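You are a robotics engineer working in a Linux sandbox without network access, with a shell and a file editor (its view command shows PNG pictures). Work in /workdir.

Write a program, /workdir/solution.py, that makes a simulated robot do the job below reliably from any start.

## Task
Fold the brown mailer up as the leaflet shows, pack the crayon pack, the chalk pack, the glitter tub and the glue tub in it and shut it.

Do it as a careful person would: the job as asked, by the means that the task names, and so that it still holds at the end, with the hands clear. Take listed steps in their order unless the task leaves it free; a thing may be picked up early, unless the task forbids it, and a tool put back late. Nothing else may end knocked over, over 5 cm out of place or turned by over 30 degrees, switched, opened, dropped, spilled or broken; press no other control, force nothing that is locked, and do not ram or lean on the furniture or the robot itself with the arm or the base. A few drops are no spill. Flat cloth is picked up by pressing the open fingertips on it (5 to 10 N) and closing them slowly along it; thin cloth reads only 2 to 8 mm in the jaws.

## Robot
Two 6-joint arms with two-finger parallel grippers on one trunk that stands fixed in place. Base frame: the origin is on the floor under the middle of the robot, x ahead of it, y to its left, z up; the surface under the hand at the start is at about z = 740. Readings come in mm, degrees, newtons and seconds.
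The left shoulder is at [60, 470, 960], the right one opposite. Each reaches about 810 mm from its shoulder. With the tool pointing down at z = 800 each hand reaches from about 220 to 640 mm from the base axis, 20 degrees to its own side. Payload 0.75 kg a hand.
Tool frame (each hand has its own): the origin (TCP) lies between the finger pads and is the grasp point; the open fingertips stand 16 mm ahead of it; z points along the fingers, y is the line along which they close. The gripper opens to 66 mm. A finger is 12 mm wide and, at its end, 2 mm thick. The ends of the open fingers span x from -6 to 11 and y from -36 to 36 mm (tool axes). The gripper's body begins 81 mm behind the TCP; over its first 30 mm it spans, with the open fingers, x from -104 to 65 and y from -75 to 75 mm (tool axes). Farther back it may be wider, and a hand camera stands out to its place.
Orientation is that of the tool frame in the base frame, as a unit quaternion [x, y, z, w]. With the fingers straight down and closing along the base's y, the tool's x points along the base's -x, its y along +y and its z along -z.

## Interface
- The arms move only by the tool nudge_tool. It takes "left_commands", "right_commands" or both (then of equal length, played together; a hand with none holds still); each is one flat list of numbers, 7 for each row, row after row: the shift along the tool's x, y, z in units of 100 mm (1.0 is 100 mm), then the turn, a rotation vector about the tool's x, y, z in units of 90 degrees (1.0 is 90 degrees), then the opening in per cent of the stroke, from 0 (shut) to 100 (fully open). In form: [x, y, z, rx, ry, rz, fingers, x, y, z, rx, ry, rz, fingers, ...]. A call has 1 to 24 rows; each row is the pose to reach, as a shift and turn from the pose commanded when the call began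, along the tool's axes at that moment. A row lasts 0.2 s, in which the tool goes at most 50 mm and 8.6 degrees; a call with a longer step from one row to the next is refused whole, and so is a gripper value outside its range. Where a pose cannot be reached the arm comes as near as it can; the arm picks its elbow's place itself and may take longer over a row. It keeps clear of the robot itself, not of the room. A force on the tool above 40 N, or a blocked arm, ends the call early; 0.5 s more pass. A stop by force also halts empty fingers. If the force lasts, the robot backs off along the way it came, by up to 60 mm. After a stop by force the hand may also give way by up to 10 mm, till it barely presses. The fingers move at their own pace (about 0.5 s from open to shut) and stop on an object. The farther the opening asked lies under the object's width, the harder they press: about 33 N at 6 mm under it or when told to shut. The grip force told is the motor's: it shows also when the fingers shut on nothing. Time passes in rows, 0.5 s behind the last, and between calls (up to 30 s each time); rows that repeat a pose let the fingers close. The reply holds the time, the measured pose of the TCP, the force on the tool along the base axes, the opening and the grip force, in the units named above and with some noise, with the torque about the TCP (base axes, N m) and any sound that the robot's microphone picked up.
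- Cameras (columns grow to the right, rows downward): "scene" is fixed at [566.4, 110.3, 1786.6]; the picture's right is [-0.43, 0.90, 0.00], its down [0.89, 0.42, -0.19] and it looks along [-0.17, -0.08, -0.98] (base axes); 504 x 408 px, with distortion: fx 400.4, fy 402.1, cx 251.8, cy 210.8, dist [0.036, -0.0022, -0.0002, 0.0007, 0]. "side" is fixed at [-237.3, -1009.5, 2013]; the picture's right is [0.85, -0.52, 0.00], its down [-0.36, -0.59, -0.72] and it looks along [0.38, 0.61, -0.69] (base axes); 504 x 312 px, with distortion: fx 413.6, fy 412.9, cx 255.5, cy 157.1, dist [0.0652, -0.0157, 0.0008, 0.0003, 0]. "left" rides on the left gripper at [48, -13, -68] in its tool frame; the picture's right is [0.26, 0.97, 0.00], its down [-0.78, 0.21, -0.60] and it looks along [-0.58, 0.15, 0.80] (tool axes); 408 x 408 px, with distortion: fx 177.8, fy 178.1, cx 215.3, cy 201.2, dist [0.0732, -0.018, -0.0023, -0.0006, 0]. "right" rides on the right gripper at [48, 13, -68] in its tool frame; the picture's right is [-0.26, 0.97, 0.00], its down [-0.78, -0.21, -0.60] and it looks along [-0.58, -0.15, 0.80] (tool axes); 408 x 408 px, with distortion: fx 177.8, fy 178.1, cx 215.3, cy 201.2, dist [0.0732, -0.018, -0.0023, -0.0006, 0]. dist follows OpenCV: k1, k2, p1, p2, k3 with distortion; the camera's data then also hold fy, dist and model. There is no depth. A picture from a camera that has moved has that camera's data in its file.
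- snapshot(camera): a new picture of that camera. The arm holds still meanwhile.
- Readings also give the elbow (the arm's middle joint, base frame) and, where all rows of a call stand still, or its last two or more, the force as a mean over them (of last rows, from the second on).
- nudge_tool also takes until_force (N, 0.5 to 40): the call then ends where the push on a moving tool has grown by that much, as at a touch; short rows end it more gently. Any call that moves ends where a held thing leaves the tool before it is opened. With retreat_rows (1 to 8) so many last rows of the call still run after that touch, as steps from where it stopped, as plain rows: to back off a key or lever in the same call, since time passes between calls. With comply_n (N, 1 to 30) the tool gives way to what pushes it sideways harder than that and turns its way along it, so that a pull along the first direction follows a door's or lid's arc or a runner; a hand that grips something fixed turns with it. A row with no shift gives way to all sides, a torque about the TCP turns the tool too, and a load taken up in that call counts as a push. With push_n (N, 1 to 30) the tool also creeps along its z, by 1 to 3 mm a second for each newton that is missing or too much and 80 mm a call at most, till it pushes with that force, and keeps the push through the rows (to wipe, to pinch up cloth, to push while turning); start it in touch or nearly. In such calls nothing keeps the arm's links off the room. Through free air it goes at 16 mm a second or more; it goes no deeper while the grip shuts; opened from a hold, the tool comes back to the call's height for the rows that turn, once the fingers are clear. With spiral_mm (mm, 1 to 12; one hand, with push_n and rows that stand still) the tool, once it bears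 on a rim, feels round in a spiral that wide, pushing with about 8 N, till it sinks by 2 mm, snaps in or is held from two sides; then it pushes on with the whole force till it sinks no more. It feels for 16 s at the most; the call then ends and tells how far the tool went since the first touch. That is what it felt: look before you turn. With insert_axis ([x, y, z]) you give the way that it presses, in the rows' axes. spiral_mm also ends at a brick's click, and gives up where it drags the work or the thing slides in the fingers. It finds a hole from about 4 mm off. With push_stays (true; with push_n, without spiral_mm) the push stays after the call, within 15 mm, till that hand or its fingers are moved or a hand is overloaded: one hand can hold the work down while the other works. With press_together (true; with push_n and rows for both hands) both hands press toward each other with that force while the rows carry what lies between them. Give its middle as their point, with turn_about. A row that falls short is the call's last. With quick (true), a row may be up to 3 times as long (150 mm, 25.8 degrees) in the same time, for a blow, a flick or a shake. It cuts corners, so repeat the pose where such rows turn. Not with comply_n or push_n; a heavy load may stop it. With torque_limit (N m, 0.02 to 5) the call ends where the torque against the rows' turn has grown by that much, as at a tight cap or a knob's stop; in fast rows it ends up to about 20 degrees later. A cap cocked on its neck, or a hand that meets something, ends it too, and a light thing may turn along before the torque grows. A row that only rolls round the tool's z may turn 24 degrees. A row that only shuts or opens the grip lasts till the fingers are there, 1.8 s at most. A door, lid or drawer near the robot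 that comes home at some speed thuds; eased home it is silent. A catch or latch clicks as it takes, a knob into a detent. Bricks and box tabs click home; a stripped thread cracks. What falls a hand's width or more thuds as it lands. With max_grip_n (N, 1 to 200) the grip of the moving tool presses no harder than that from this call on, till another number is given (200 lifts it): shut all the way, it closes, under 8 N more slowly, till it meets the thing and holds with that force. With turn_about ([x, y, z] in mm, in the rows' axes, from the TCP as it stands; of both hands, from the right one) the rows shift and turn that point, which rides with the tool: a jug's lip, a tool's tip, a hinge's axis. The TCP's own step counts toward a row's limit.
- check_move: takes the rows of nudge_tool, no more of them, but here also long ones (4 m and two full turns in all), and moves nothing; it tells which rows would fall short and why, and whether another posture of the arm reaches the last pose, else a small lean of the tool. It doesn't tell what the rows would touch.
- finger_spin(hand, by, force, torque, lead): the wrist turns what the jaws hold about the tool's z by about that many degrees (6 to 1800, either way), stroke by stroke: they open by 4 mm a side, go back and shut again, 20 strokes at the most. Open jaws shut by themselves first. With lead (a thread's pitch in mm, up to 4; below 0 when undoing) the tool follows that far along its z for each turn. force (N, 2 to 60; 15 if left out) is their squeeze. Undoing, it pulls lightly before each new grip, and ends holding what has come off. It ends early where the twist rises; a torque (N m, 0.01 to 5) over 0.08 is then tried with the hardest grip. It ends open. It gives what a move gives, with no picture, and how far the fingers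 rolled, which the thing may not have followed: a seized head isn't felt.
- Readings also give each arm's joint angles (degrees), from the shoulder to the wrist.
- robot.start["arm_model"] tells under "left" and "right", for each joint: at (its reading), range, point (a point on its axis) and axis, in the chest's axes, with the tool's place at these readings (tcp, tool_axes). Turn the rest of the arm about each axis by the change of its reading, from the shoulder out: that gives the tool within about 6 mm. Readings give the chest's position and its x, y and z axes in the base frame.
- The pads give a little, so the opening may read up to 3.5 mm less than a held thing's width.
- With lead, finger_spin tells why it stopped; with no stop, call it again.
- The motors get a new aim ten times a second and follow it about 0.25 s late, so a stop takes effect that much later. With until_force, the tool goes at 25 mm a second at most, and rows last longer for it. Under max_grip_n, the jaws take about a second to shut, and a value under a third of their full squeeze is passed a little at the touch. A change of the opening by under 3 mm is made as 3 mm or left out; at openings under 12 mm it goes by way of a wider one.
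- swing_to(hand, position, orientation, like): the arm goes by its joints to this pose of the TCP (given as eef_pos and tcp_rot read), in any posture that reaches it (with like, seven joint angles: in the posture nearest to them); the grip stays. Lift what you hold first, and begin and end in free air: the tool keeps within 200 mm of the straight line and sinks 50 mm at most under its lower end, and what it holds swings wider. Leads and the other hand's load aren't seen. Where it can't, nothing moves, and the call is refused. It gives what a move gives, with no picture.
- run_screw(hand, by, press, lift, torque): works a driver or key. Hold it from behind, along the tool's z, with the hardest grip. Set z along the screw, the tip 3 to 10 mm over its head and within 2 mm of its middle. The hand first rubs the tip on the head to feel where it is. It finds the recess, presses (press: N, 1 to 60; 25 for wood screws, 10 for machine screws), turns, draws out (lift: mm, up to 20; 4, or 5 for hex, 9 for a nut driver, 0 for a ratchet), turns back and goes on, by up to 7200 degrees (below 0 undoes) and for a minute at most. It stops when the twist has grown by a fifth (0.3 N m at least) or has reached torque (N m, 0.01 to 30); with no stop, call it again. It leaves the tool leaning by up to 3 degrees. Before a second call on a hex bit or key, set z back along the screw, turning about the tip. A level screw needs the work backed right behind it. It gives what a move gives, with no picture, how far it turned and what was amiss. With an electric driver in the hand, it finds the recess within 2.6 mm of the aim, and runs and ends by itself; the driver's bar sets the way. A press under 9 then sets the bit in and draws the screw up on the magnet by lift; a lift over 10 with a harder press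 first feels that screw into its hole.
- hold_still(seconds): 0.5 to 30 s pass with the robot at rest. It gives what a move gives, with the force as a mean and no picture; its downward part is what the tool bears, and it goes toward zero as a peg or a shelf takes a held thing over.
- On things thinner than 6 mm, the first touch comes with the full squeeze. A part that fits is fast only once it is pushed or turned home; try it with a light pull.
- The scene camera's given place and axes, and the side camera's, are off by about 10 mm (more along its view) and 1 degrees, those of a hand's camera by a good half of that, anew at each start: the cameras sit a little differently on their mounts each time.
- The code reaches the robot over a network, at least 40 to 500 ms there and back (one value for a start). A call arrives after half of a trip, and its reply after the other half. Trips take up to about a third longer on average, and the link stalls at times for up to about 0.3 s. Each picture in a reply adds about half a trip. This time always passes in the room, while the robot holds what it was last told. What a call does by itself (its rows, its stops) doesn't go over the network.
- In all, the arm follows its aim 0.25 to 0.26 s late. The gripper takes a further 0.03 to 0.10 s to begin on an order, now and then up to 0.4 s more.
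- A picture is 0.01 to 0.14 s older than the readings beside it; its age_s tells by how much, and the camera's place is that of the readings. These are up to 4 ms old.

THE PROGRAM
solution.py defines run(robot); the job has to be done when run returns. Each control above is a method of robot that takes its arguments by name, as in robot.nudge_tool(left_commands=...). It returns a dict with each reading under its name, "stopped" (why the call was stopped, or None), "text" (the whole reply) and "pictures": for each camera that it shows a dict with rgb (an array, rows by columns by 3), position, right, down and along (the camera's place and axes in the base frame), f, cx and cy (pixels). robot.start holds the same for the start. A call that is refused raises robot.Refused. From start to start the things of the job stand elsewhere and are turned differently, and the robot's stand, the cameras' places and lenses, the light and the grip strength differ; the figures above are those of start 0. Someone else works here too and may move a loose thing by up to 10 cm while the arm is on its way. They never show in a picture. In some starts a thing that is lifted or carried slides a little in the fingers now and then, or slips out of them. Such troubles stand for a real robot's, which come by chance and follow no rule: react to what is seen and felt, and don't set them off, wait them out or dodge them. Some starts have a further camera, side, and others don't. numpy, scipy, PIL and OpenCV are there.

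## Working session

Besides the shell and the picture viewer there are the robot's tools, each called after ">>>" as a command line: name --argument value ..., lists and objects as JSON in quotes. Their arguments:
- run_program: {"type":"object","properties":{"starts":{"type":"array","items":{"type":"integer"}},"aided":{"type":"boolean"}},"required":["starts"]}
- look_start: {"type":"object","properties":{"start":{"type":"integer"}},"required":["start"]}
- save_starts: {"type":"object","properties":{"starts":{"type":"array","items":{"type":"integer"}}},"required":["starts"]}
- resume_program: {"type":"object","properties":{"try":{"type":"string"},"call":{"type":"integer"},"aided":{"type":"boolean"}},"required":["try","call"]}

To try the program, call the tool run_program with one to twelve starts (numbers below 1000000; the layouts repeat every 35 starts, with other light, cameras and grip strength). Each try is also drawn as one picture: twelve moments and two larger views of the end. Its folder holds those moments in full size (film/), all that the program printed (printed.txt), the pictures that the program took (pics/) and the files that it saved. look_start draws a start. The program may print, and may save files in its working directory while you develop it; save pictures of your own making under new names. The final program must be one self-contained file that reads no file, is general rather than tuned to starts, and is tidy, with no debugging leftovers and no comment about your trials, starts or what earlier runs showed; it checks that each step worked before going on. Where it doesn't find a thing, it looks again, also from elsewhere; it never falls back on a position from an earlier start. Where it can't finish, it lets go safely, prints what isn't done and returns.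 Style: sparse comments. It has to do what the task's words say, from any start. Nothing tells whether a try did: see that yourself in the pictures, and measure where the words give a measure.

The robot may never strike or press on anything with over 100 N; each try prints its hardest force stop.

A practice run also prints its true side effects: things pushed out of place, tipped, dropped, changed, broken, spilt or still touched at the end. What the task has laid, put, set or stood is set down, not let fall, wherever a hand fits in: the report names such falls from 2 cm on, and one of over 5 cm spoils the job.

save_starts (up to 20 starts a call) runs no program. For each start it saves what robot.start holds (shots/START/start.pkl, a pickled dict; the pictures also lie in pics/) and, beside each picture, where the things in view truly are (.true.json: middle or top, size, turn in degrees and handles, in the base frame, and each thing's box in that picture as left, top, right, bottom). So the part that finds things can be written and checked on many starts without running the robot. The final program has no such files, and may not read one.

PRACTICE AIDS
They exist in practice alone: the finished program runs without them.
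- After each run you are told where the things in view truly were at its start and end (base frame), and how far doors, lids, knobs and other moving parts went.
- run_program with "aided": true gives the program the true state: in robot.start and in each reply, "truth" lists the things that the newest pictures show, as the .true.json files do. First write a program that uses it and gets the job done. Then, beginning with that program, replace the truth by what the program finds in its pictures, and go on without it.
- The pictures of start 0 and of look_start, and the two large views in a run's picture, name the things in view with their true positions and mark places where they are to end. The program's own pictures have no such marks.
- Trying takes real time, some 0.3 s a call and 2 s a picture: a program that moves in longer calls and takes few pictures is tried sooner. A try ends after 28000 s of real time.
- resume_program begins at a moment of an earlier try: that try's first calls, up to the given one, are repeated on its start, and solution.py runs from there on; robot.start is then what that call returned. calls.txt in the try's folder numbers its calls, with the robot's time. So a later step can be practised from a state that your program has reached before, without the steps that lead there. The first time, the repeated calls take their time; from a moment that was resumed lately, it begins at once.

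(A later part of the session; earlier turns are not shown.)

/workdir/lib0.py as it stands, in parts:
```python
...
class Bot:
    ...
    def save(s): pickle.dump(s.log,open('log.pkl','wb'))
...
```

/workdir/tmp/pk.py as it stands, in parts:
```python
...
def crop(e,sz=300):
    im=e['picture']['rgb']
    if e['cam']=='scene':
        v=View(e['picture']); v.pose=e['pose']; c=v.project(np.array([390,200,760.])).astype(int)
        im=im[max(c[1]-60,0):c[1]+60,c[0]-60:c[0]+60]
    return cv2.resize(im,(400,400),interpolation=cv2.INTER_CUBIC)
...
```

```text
truly, at the start (base frame, mm): brown mailer middle [280.0, 172.0, 741.0], turned -105.0 degrees; crayon pack middle [379.0, -363.0, 753.0], turned 147.0 degrees; brown mailer inside top [284.0, 171.0, 743.0], turned -105.0 degrees; chalk pack middle [314.0, -315.0, 753.0], turned 142.0 degrees; glitter tub middle [437.0, -282.0, 756.0], turned 144.0 degrees; glue tub middle [373.0, -235.0, 756.0], turned 144.0 degrees; brown mailer right back ear middle [336.0, 25.0, 741.0], turned to 0.0 degrees (shut 90.0, open 0.0); brown mailer right lid wing middle [429.0, 12.0, 741.0], turned to 0.0 degrees (shut 90.0, open 0.0); brown mailer back wall middle [370.0, 148.0, 741.0], turned to -0.0 degrees (shut 90.0, open 0.0); brown mailer right outer wall middle [245.0, 42.0, 741.0], turned to 0.0 degrees (shut 90.0, open 0.0); brown mailer right wall top middle [236.0, 8.0, 741.0], turned to 0.0 degrees (shut 90.0, open 0.0); brown mailer lid middle [458.0, 124.0, 741.0], turned to -0.0 degrees (shut 90.0, open 0.0); brown mailer right inner wall middle [227.0, -25.0, 741.0], turned to 0.0 degrees (shut 90.0, open 0.0); goods tray middle [371.0, -305.0, 746.0], turned 144.0 degrees; brown mailer right front ear middle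 [158.0, 73.0, 741.0], turned to -0.0 degrees (shut 90.0, open 0.0); brown mailer tuck flap middle [543.0, 101.0, 741.0], turned to -0.0 degrees (shut 90.0, open 0.0)
truly, at the end (base frame, mm): brown mailer middle [398.0, 206.0, 741.0], turned -88.0 degrees; crayon pack middle [400.0, 261.0, 752.0], turned -90.0 degrees; brown mailer inside top [402.0, 206.0, 743.0], turned -88.0 degrees; chalk pack middle [400.0, 208.0, 752.0], turned -87.0 degrees; glitter tub middle [424.0, 158.0, 755.0], turned 87.0 degrees; glue tub middle [378.0, 156.0, 755.0], turned 148.0 degrees; brown mailer left wall top middle [394.0, 306.0, 805.0], turned to 89.4 degrees (shut 90.0, open 0.0); brown mailer left front ear middle [359.0, 304.0, 772.0], turned to 89.5 degrees (shut 90.0, open 0.0); brown mailer left outer wall middle [393.0, 309.0, 773.0], turned to 89.6 degrees (shut 90.0, open 0.0); brown mailer left lid wing middle [393.0, 295.0, 782.0], turned to 95.0 degrees (shut 90.0, open 0.0); brown mailer left inner wall middle [394.0, 302.0, 774.0], turned to 90.0 degrees (shut 90.0, open 0.0); brown mailer left back ear middle [427.0, 307.0, 771.0], turned to 89.6 degrees (shut 90.0, open 0.0); goods tray middle [371.0, -305.0, 746.0], turned 144.0 degrees
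truly, parts that move: brown mailer right back ear turns from 90 (shut) to 0 (open) degrees: 0 at the start, -4.3 to 102.9 on the way, 89.5 at the end; brown mailer right lid wing turns from 90 (shut) to 0 (open) degrees: 0 at the start, -0.6 to 172 on the way, 95.1 at the end; brown mailer back wall turns from 90 (shut) to 0 (open) degrees: -0 at the start, -0.1 to 91.2 on the way, 91.2 at the end; brown mailer right outer wall turns from 90 (shut) to 0 (open) degrees: 0 at the start, -0.1 to 90.4 on the way, 89.6 at the end; brown mailer right wall top turns from 90 (shut) to 0 (open) degrees: 0 at the start, -0.1 to 94.8 on the way, 94.7 at the end; brown mailer lid turns from 90 (shut) to 0 (open) degrees: -0 at the start, -32.2 to 87.9 on the way, 87.9 at the end; brown mailer right inner wall turns from 90 (shut) to 0 (open) degrees: 0 at the start, 0 to 110.1 on the way, 84.6 at the end; brown mailer right front ear turns from 90 (shut) to 0 (open) degrees: -0 at the start, -5.1 to 95.9 on the way, 89.5 at the end

start 130: the program ran to its end; ended at 1250 s after 561 calls; force stops 1, the hardest at 40 N; side effects: none; picture: runs/102_start130/film.png
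truly, at the start (base frame, mm): brown mailer middle [368.0, 218.0, 741.0], turned -60.0 degrees; crayon pack middle [470.0, -313.0, 753.0], turned 66.0 degrees; brown mailer inside top [372.0, 220.0, 743.0], turned -60.0 degrees; chalk pack middle [507.0, -242.0, 753.0], turned 61.0 degrees; glitter tub middle [559.0, -359.0, 756.0], turned 63.0 degrees; glue tub middle [596.0, -288.0, 756.0], turned 63.0 degrees; brown mailer right front ear middle [351.0, 62.0, 741.0], turned to -0.0 degrees (shut 90.0, open 0.0); brown mailer right outer wall middle [435.0, 100.0, 741.0], turned to 0.0 degrees (shut 90.0, open 0.0); brown mailer front wall middle [288.0, 172.0, 741.0], turned to 0.0 degrees (shut 90.0, open 0.0); brown mailer right wall top middle [452.0, 70.0, 741.0], turned to 0.0 degrees (shut 90.0, open 0.0); brown mailer right inner wall middle [469.0, 40.0, 741.0], turned to 0.0 degrees (shut 90.0, open 0.0); brown mailer right back ear middle [511.0, 152.0, 741.0], turned to 0.0 degrees (shut 90.0, open 0.0); brown mailer back wall middle [449.0, 264.0, 741.0], turned to -0.0 degrees (shut 90.0, open 0.0); brown mailer left front ear middle [225.0, 283.0, 741.0], turned to -0.0 degrees (shut 90.0, open 0.0); goods tray middle [526.0, -297.0, 746.0], turned 63.0 degrees; brown mailer left outer wall middle [301.0, 335.0, 741.0], turned to 0.0 degrees (shut 90.0, open 0.0)
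truly, at the end (base frame, mm): brown mailer middle [406.0, 207.0, 741.0], turned -88.0 degrees; crayon pack middle [408.0, 261.0, 752.0], turned -91.0 degrees; brown mailer inside top [410.0, 207.0, 743.0], turned -88.0 degrees; chalk pack middle [412.0, 212.0, 752.0], turned -86.0 degrees; glitter tub middle [432.0, 162.0, 755.0], turned 4.0 degrees; glue tub middle [389.0, 160.0, 755.0], turned 59.0 degrees; brown mailer left wall top middle [403.0, 307.0, 805.0], turned to 87.8 degrees (shut 90.0, open 0.0); brown mailer left front ear middle [368.0, 306.0, 772.0], turned to 89.5 degrees (shut 90.0, open 0.0); brown mailer left outer wall middle [403.0, 311.0, 773.0], turned to 89.6 degrees (shut 90.0, open 0.0); brown mailer left inner wall middle [403.0, 304.0, 774.0], turned to 91.6 degrees (shut 90.0, open 0.0); brown mailer left lid wing middle [403.0, 297.0, 780.0], turned to 94.2 degrees (shut 90.0, open 0.0); brown mailer left back ear middle [436.0, 308.0, 771.0], turned to 89.6 degrees (shut 90.0, open 0.0)
truly, parts that move: brown mailer right front ear turns from 90 (shut) to 0 (open) degrees: -0 at the start, -5.9 to 92.9 on the way, 89.5 at the end; brown mailer right outer wall turns from 90 (shut) to 0 (open) degrees: 0 at the start, -1.5 to 90.4 on the way, 89.6 at the end; brown mailer front wall turns from 90 (shut) to 0 (open) degrees: 0 at the start, 0 to 139.9 on the way, 89.1 at the end; brown mailer right wall top turns from 90 (shut) to 0 (open) degrees: 0 at the start, -0.2 to 94.6 on the way, 93.9 at the end; brown mailer right inner wall turns from 90 (shut) to 0 (open) degrees: 0 at the start, 0 to 110.9 on the way, 85.4 at the end; brown mailer right back ear turns from 90 (shut) to 0 (open) degrees: 0 at the start, -4 to 103.8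 on the way, 89.5 at the end; brown mailer back wall turns from 90 (shut) to 0 (open) degrees: -0 at the start, -0.1 to 91.2 on the way, 91.2 at the end; brown mailer left front ear turns from 90 (shut) to 0 (open) degrees: -0 at the start, -5.9 to 172 on the way, 89.5 at the end
the front wall: the left hand was stopped

start 133: the program ran to its end; ended at 1186 s after 563 calls; force stops 0; side effects: none; picture: runs/102_start133/film.png
truly, at the start (base frame, mm): brown mailer middle [299.0, 178.0, 741.0], turned -120.0 degrees; crayon pack middle [405.0, -365.0, 753.0], turned 155.0 degrees; brown mailer inside top [302.0, 176.0, 743.0], turned -120.0 degrees; chalk pack middle [335.0, -327.0, 753.0], turned 150.0 degrees; glitter tub middle [453.0, -277.0, 756.0], turned 152.0 degrees; glue tub middle [382.0, -239.0, 756.0], turned 152.0 degrees; goods tray middle [390.0, -309.0, 746.0], turned 152.0 degrees; brown mailer right back ear middle [314.0, 22.0, 741.0], turned to 0.0 degrees (shut 90.0, open 0.0); brown mailer back wall middle [379.0, 131.0, 741.0], turned to -0.0 degrees (shut 90.0, open 0.0); brown mailer right lid wing middle [401.0, -15.0, 741.0], turned to 0.0 degrees (shut 90.0, open 0.0); brown mailer lid middle [458.0, 85.0, 741.0], turned to -0.0 degrees (shut 90.0, open 0.0); brown mailer right outer wall middle [231.0, 62.0, 741.0], turned to 0.0 degrees (shut 90.0, open 0.0); brown mailer right wall top middle [213.0, 32.0, 741.0], turned to 0.0 degrees (shut 90.0, open 0.0); brown mailer right inner wall middle [196.0, 2.0, 741.0], turned to 0.0 degrees (shut 90.0, open 0.0); brown mailer tuck flap middle [534.0, 41.0, 741.0], turned to -0.0 degrees (shut 90.0, open 0.0); brown mailer left back ear middle [442.0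, 242.0, 741.0], turned to 0.0 degrees (shut 90.0, open 0.0)
truly, at the end (base frame, mm): brown mailer middle [404.0, 205.0, 741.0], turned -88.0 degrees; crayon pack middle [404.0, 256.0, 752.0], turned -89.0 degrees; brown mailer inside top [408.0, 205.0, 743.0], turned -88.0 degrees; chalk pack middle [404.0, 208.0, 752.0], turned -85.0 degrees; glitter tub middle [428.0, 157.0, 755.0], turned 94.0 degrees; glue tub middle [386.0, 155.0, 755.0], turned 153.0 degrees; brown mailer left wall top middle [401.0, 305.0, 805.0], turned to 88.0 degrees (shut 90.0, open 0.0); brown mailer left front ear middle [366.0, 304.0, 772.0], turned to 89.5 degrees (shut 90.0, open 0.0); brown mailer left outer wall middle [401.0, 309.0, 773.0], turned to 89.6 degrees (shut 90.0, open 0.0); brown mailer left lid wing middle [401.0, 296.0, 781.0], turned to 93.2 degrees (shut 90.0, open 0.0); brown mailer left inner wall middle [401.0, 302.0, 774.0], turned to 91.4 degrees (shut 90.0, open 0.0); brown mailer left back ear middle [434.0, 306.0, 771.0], turned to 89.6 degrees (shut 90.0, open 0.0); goods tray middle [390.0, -309.0, 746.0], turned 152.0 degrees
truly, parts that move: brown mailer right back ear turns from 90 (shut) to 0 (open) degrees: 0 at the start, -3.8 to 91.2 on the way, 89.5 at the end; brown mailer back wall turns from 90 (shut) to 0 (open) degrees: -0 at the start, -0.1 to 91.2 on the way, 91.2 at the end; brown mailer right lid wing turns from 90 (shut) to 0 (open) degrees: 0 at the start, 0 to 172 on the way, 91.9 at the end; brown mailer lid turns from 90 (shut) to 0 (open) degrees: -0 at the start, -30.6 to 89.1 on the way, 89.1 at the end; brown mailer right outer wall turns from 90 (shut) to 0 (open) degrees: 0 at the start, -0.3 to 90.4 on the way, 89.6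 at the end; brown mailer right wall top turns from 90 (shut) to 0 (open) degrees: 0 at the start, 0 to 92.4 on the way, 92.4 at the end; brown mailer right inner wall turns from 90 (shut) to 0 (open) degrees: 0 at the start, 0 to 107.4 on the way, 87 at the end; brown mailer tuck flap turns from 90 (shut) to 0 (open) degrees: -0 at the start, -14.9 to 132.9 on the way, 90.6 at the end
the front wall: the front wall sprang back
```

```bash
cd /workdir && ls runs/102_start100 runs/102_start100/film && python3 -c "
from PIL import Image
print(Image.open('runs/102_start100/film.png').size)
import glob
for f in sorted(glob.glob('runs/102_start100/film/*'))[-4:]: print(f, Image.open(f).size)"; cmp solution.py old/final_102.py && echo same
```

```text
runs/102_start100:
calls.txt
film
film.png
pics
printed.txt
solution.py

runs/102_start100/film:
00_0s.png
01_91s.png
02_271s.png
03_371s.png
04_451s.png
05_626s.png
06_666s.png
07_767s.png
08_858s.png
09_939s.png
10_1099s.png
11_1145s.png
(1280, 1000)
runs/102_start100/film/08_858s.png (640, 400)
runs/102_start100/film/09_939s.png (640, 400)
runs/102_start100/film/10_1099s.png (640, 400)
runs/102_start100/film/11_1145s.png (640, 400)
same
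```

View /workdir/runs/102_start100/film.png

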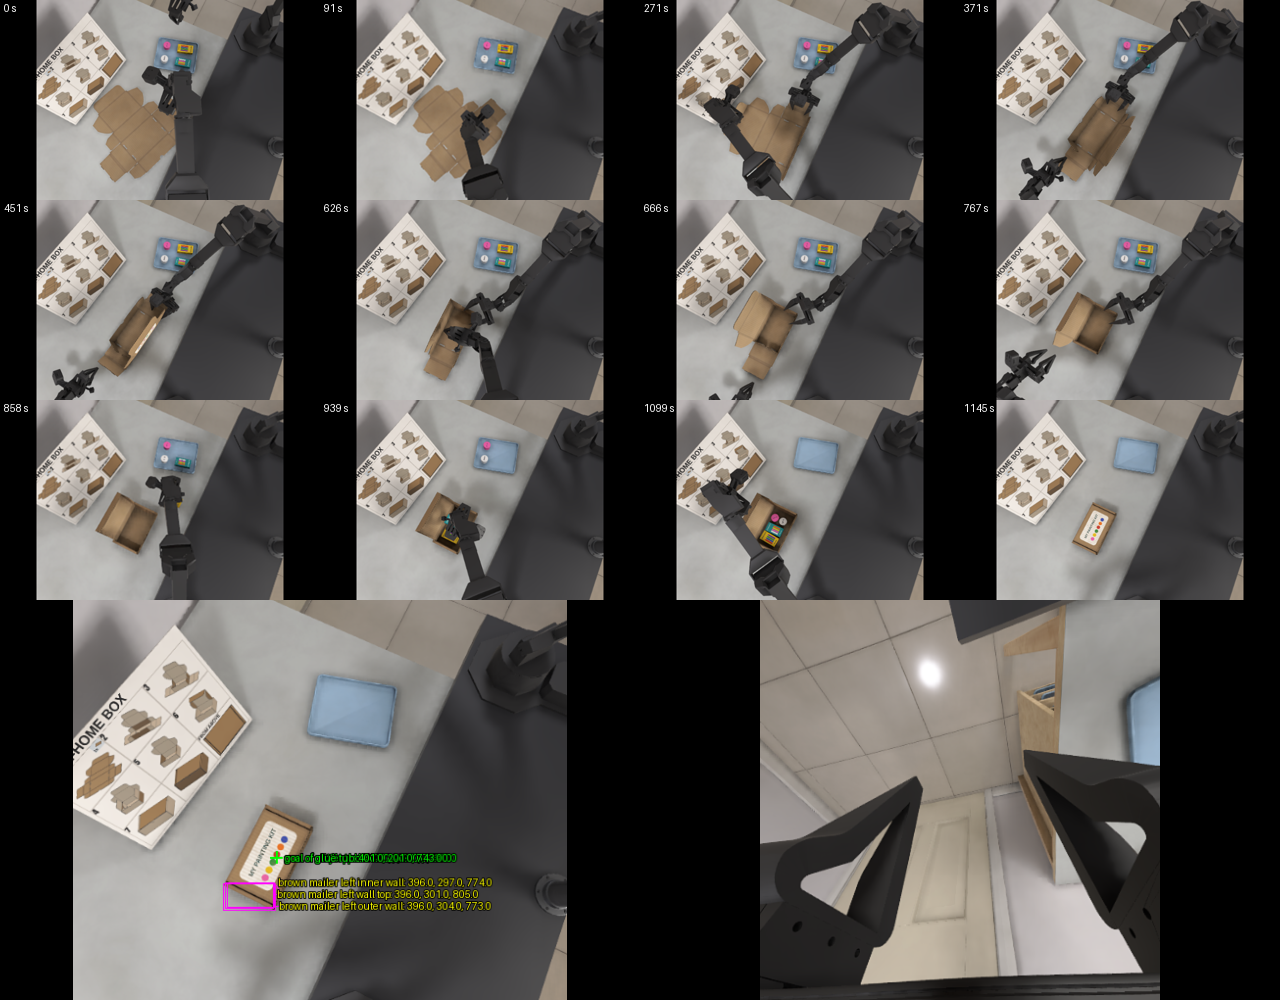

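```bash
cd /workdir && python3 - <<'EOF'
from PIL import Image, ImageDraw
import glob
runs=sorted(glob.glob('runs/102_start*'))
M=Image.new('RGB',(4*420,3*340))
for i,r in enumerate(runs):
    im=Image.open(sorted(glob.glob(r+'/film/*'))[-1]).convert('RGB').crop((110,30,530,370))
    ImageDraw.Draw(im).text((4,4),r[-3:],fill=(255,0,0))
    M.paste(im,(i%4*420,i//4*340))
M.save('tmp/ends.png')
EOF
for r in runs/102_start*; do echo "$r: left-tool $(grep -c 'left the tool' $r/calls.txt) thud $(grep -ci 'thud' $r/calls.txt) notdone $(grep -c 'Not done' $r/printed.txt)"; done; head -3 runs/102_start100/calls.txt | cut -c1-200; grep -h -i "stop\|left the tool" runs/102_start*/calls.txt | cut -c1-200 | head -20; cmp solution.py runs/102_start100/solution.py && echo same
```

```text
runs/102_start100: left-tool 0 thud 0 notdone 0
runs/102_start103: left-tool 0 thud 0 notdone 0
runs/102_start106: left-tool 0 thud 0 notdone 0
runs/102_start109: left-tool 0 thud 0 notdone 0
runs/102_start112: left-tool 0 thud 0 notdone 0
runs/102_start115: left-tool 0 thud 0 notdone 0
runs/102_start118: left-tool 0 thud 0 notdone 0
runs/102_start121: left-tool 0 thud 0 notdone 0
runs/102_start124: left-tool 0 thud 0 notdone 0
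runs/102_start127: left-tool 0 thud 0 notdone 0
runs/102_start130: left-tool 0 thud 0 notdone 0
runs/102_start133: left-tool 0 thud 0 notdone 0
1 0.8 s swing_to
2 6.2 s nudge_tool
3 7.0 s swing_to
same
```

View /workdir/tmp/ends.png

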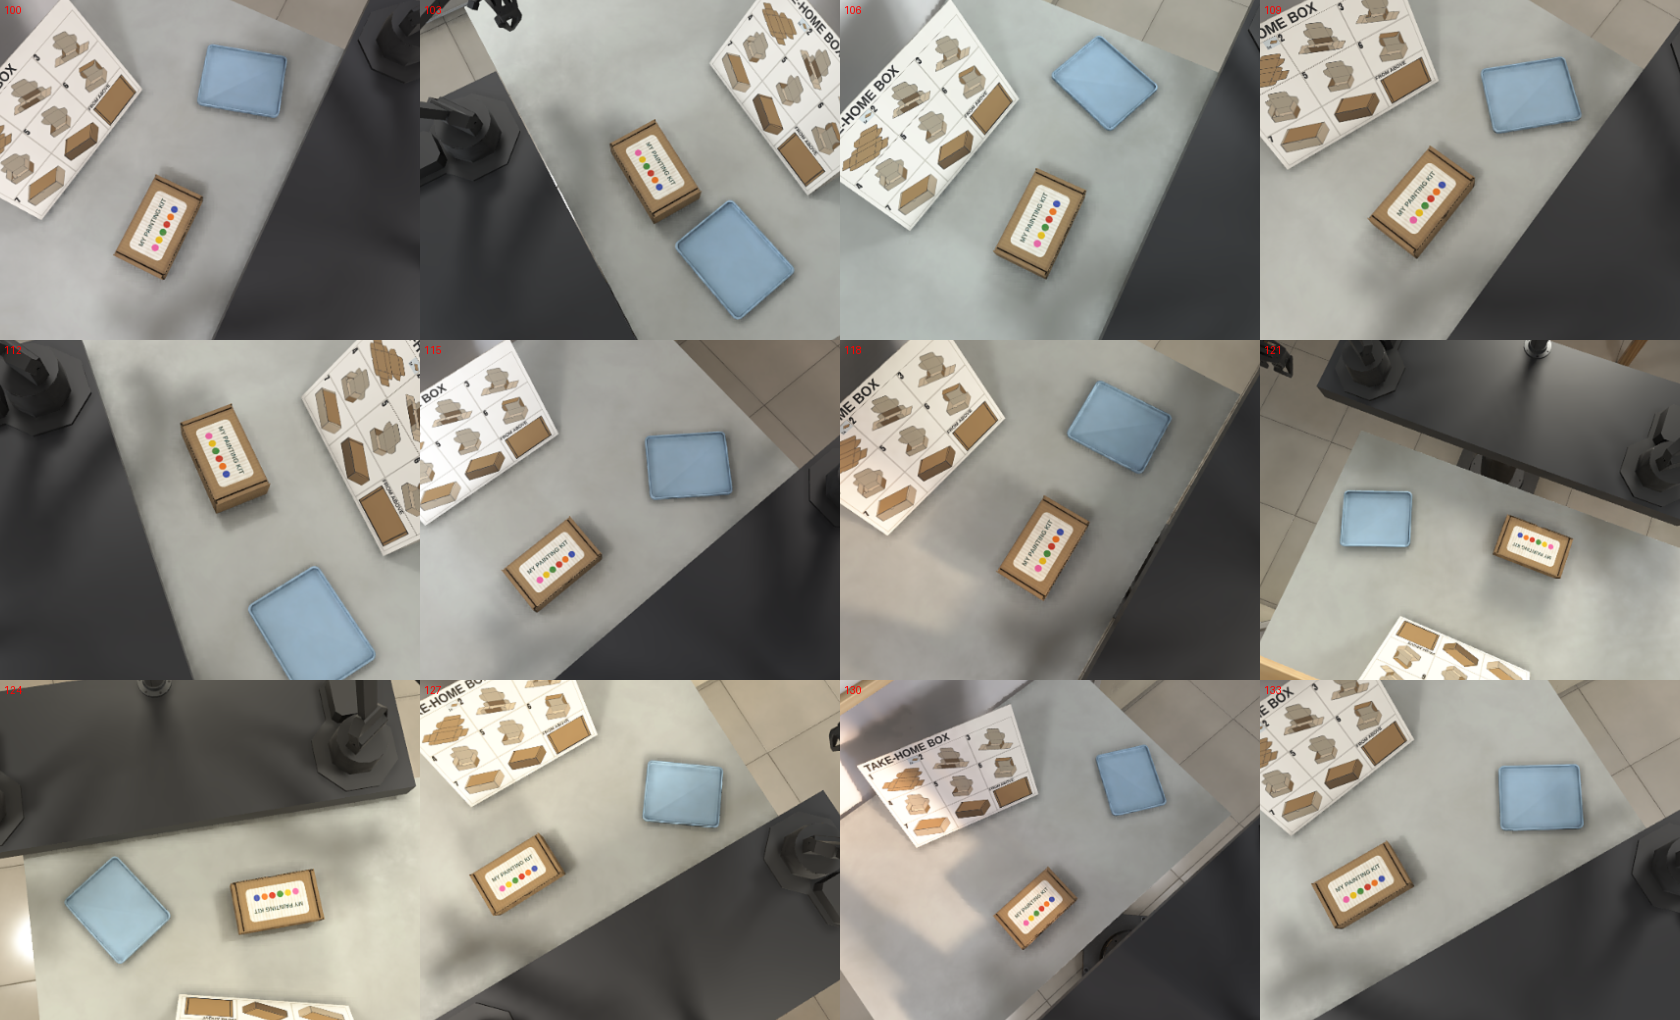

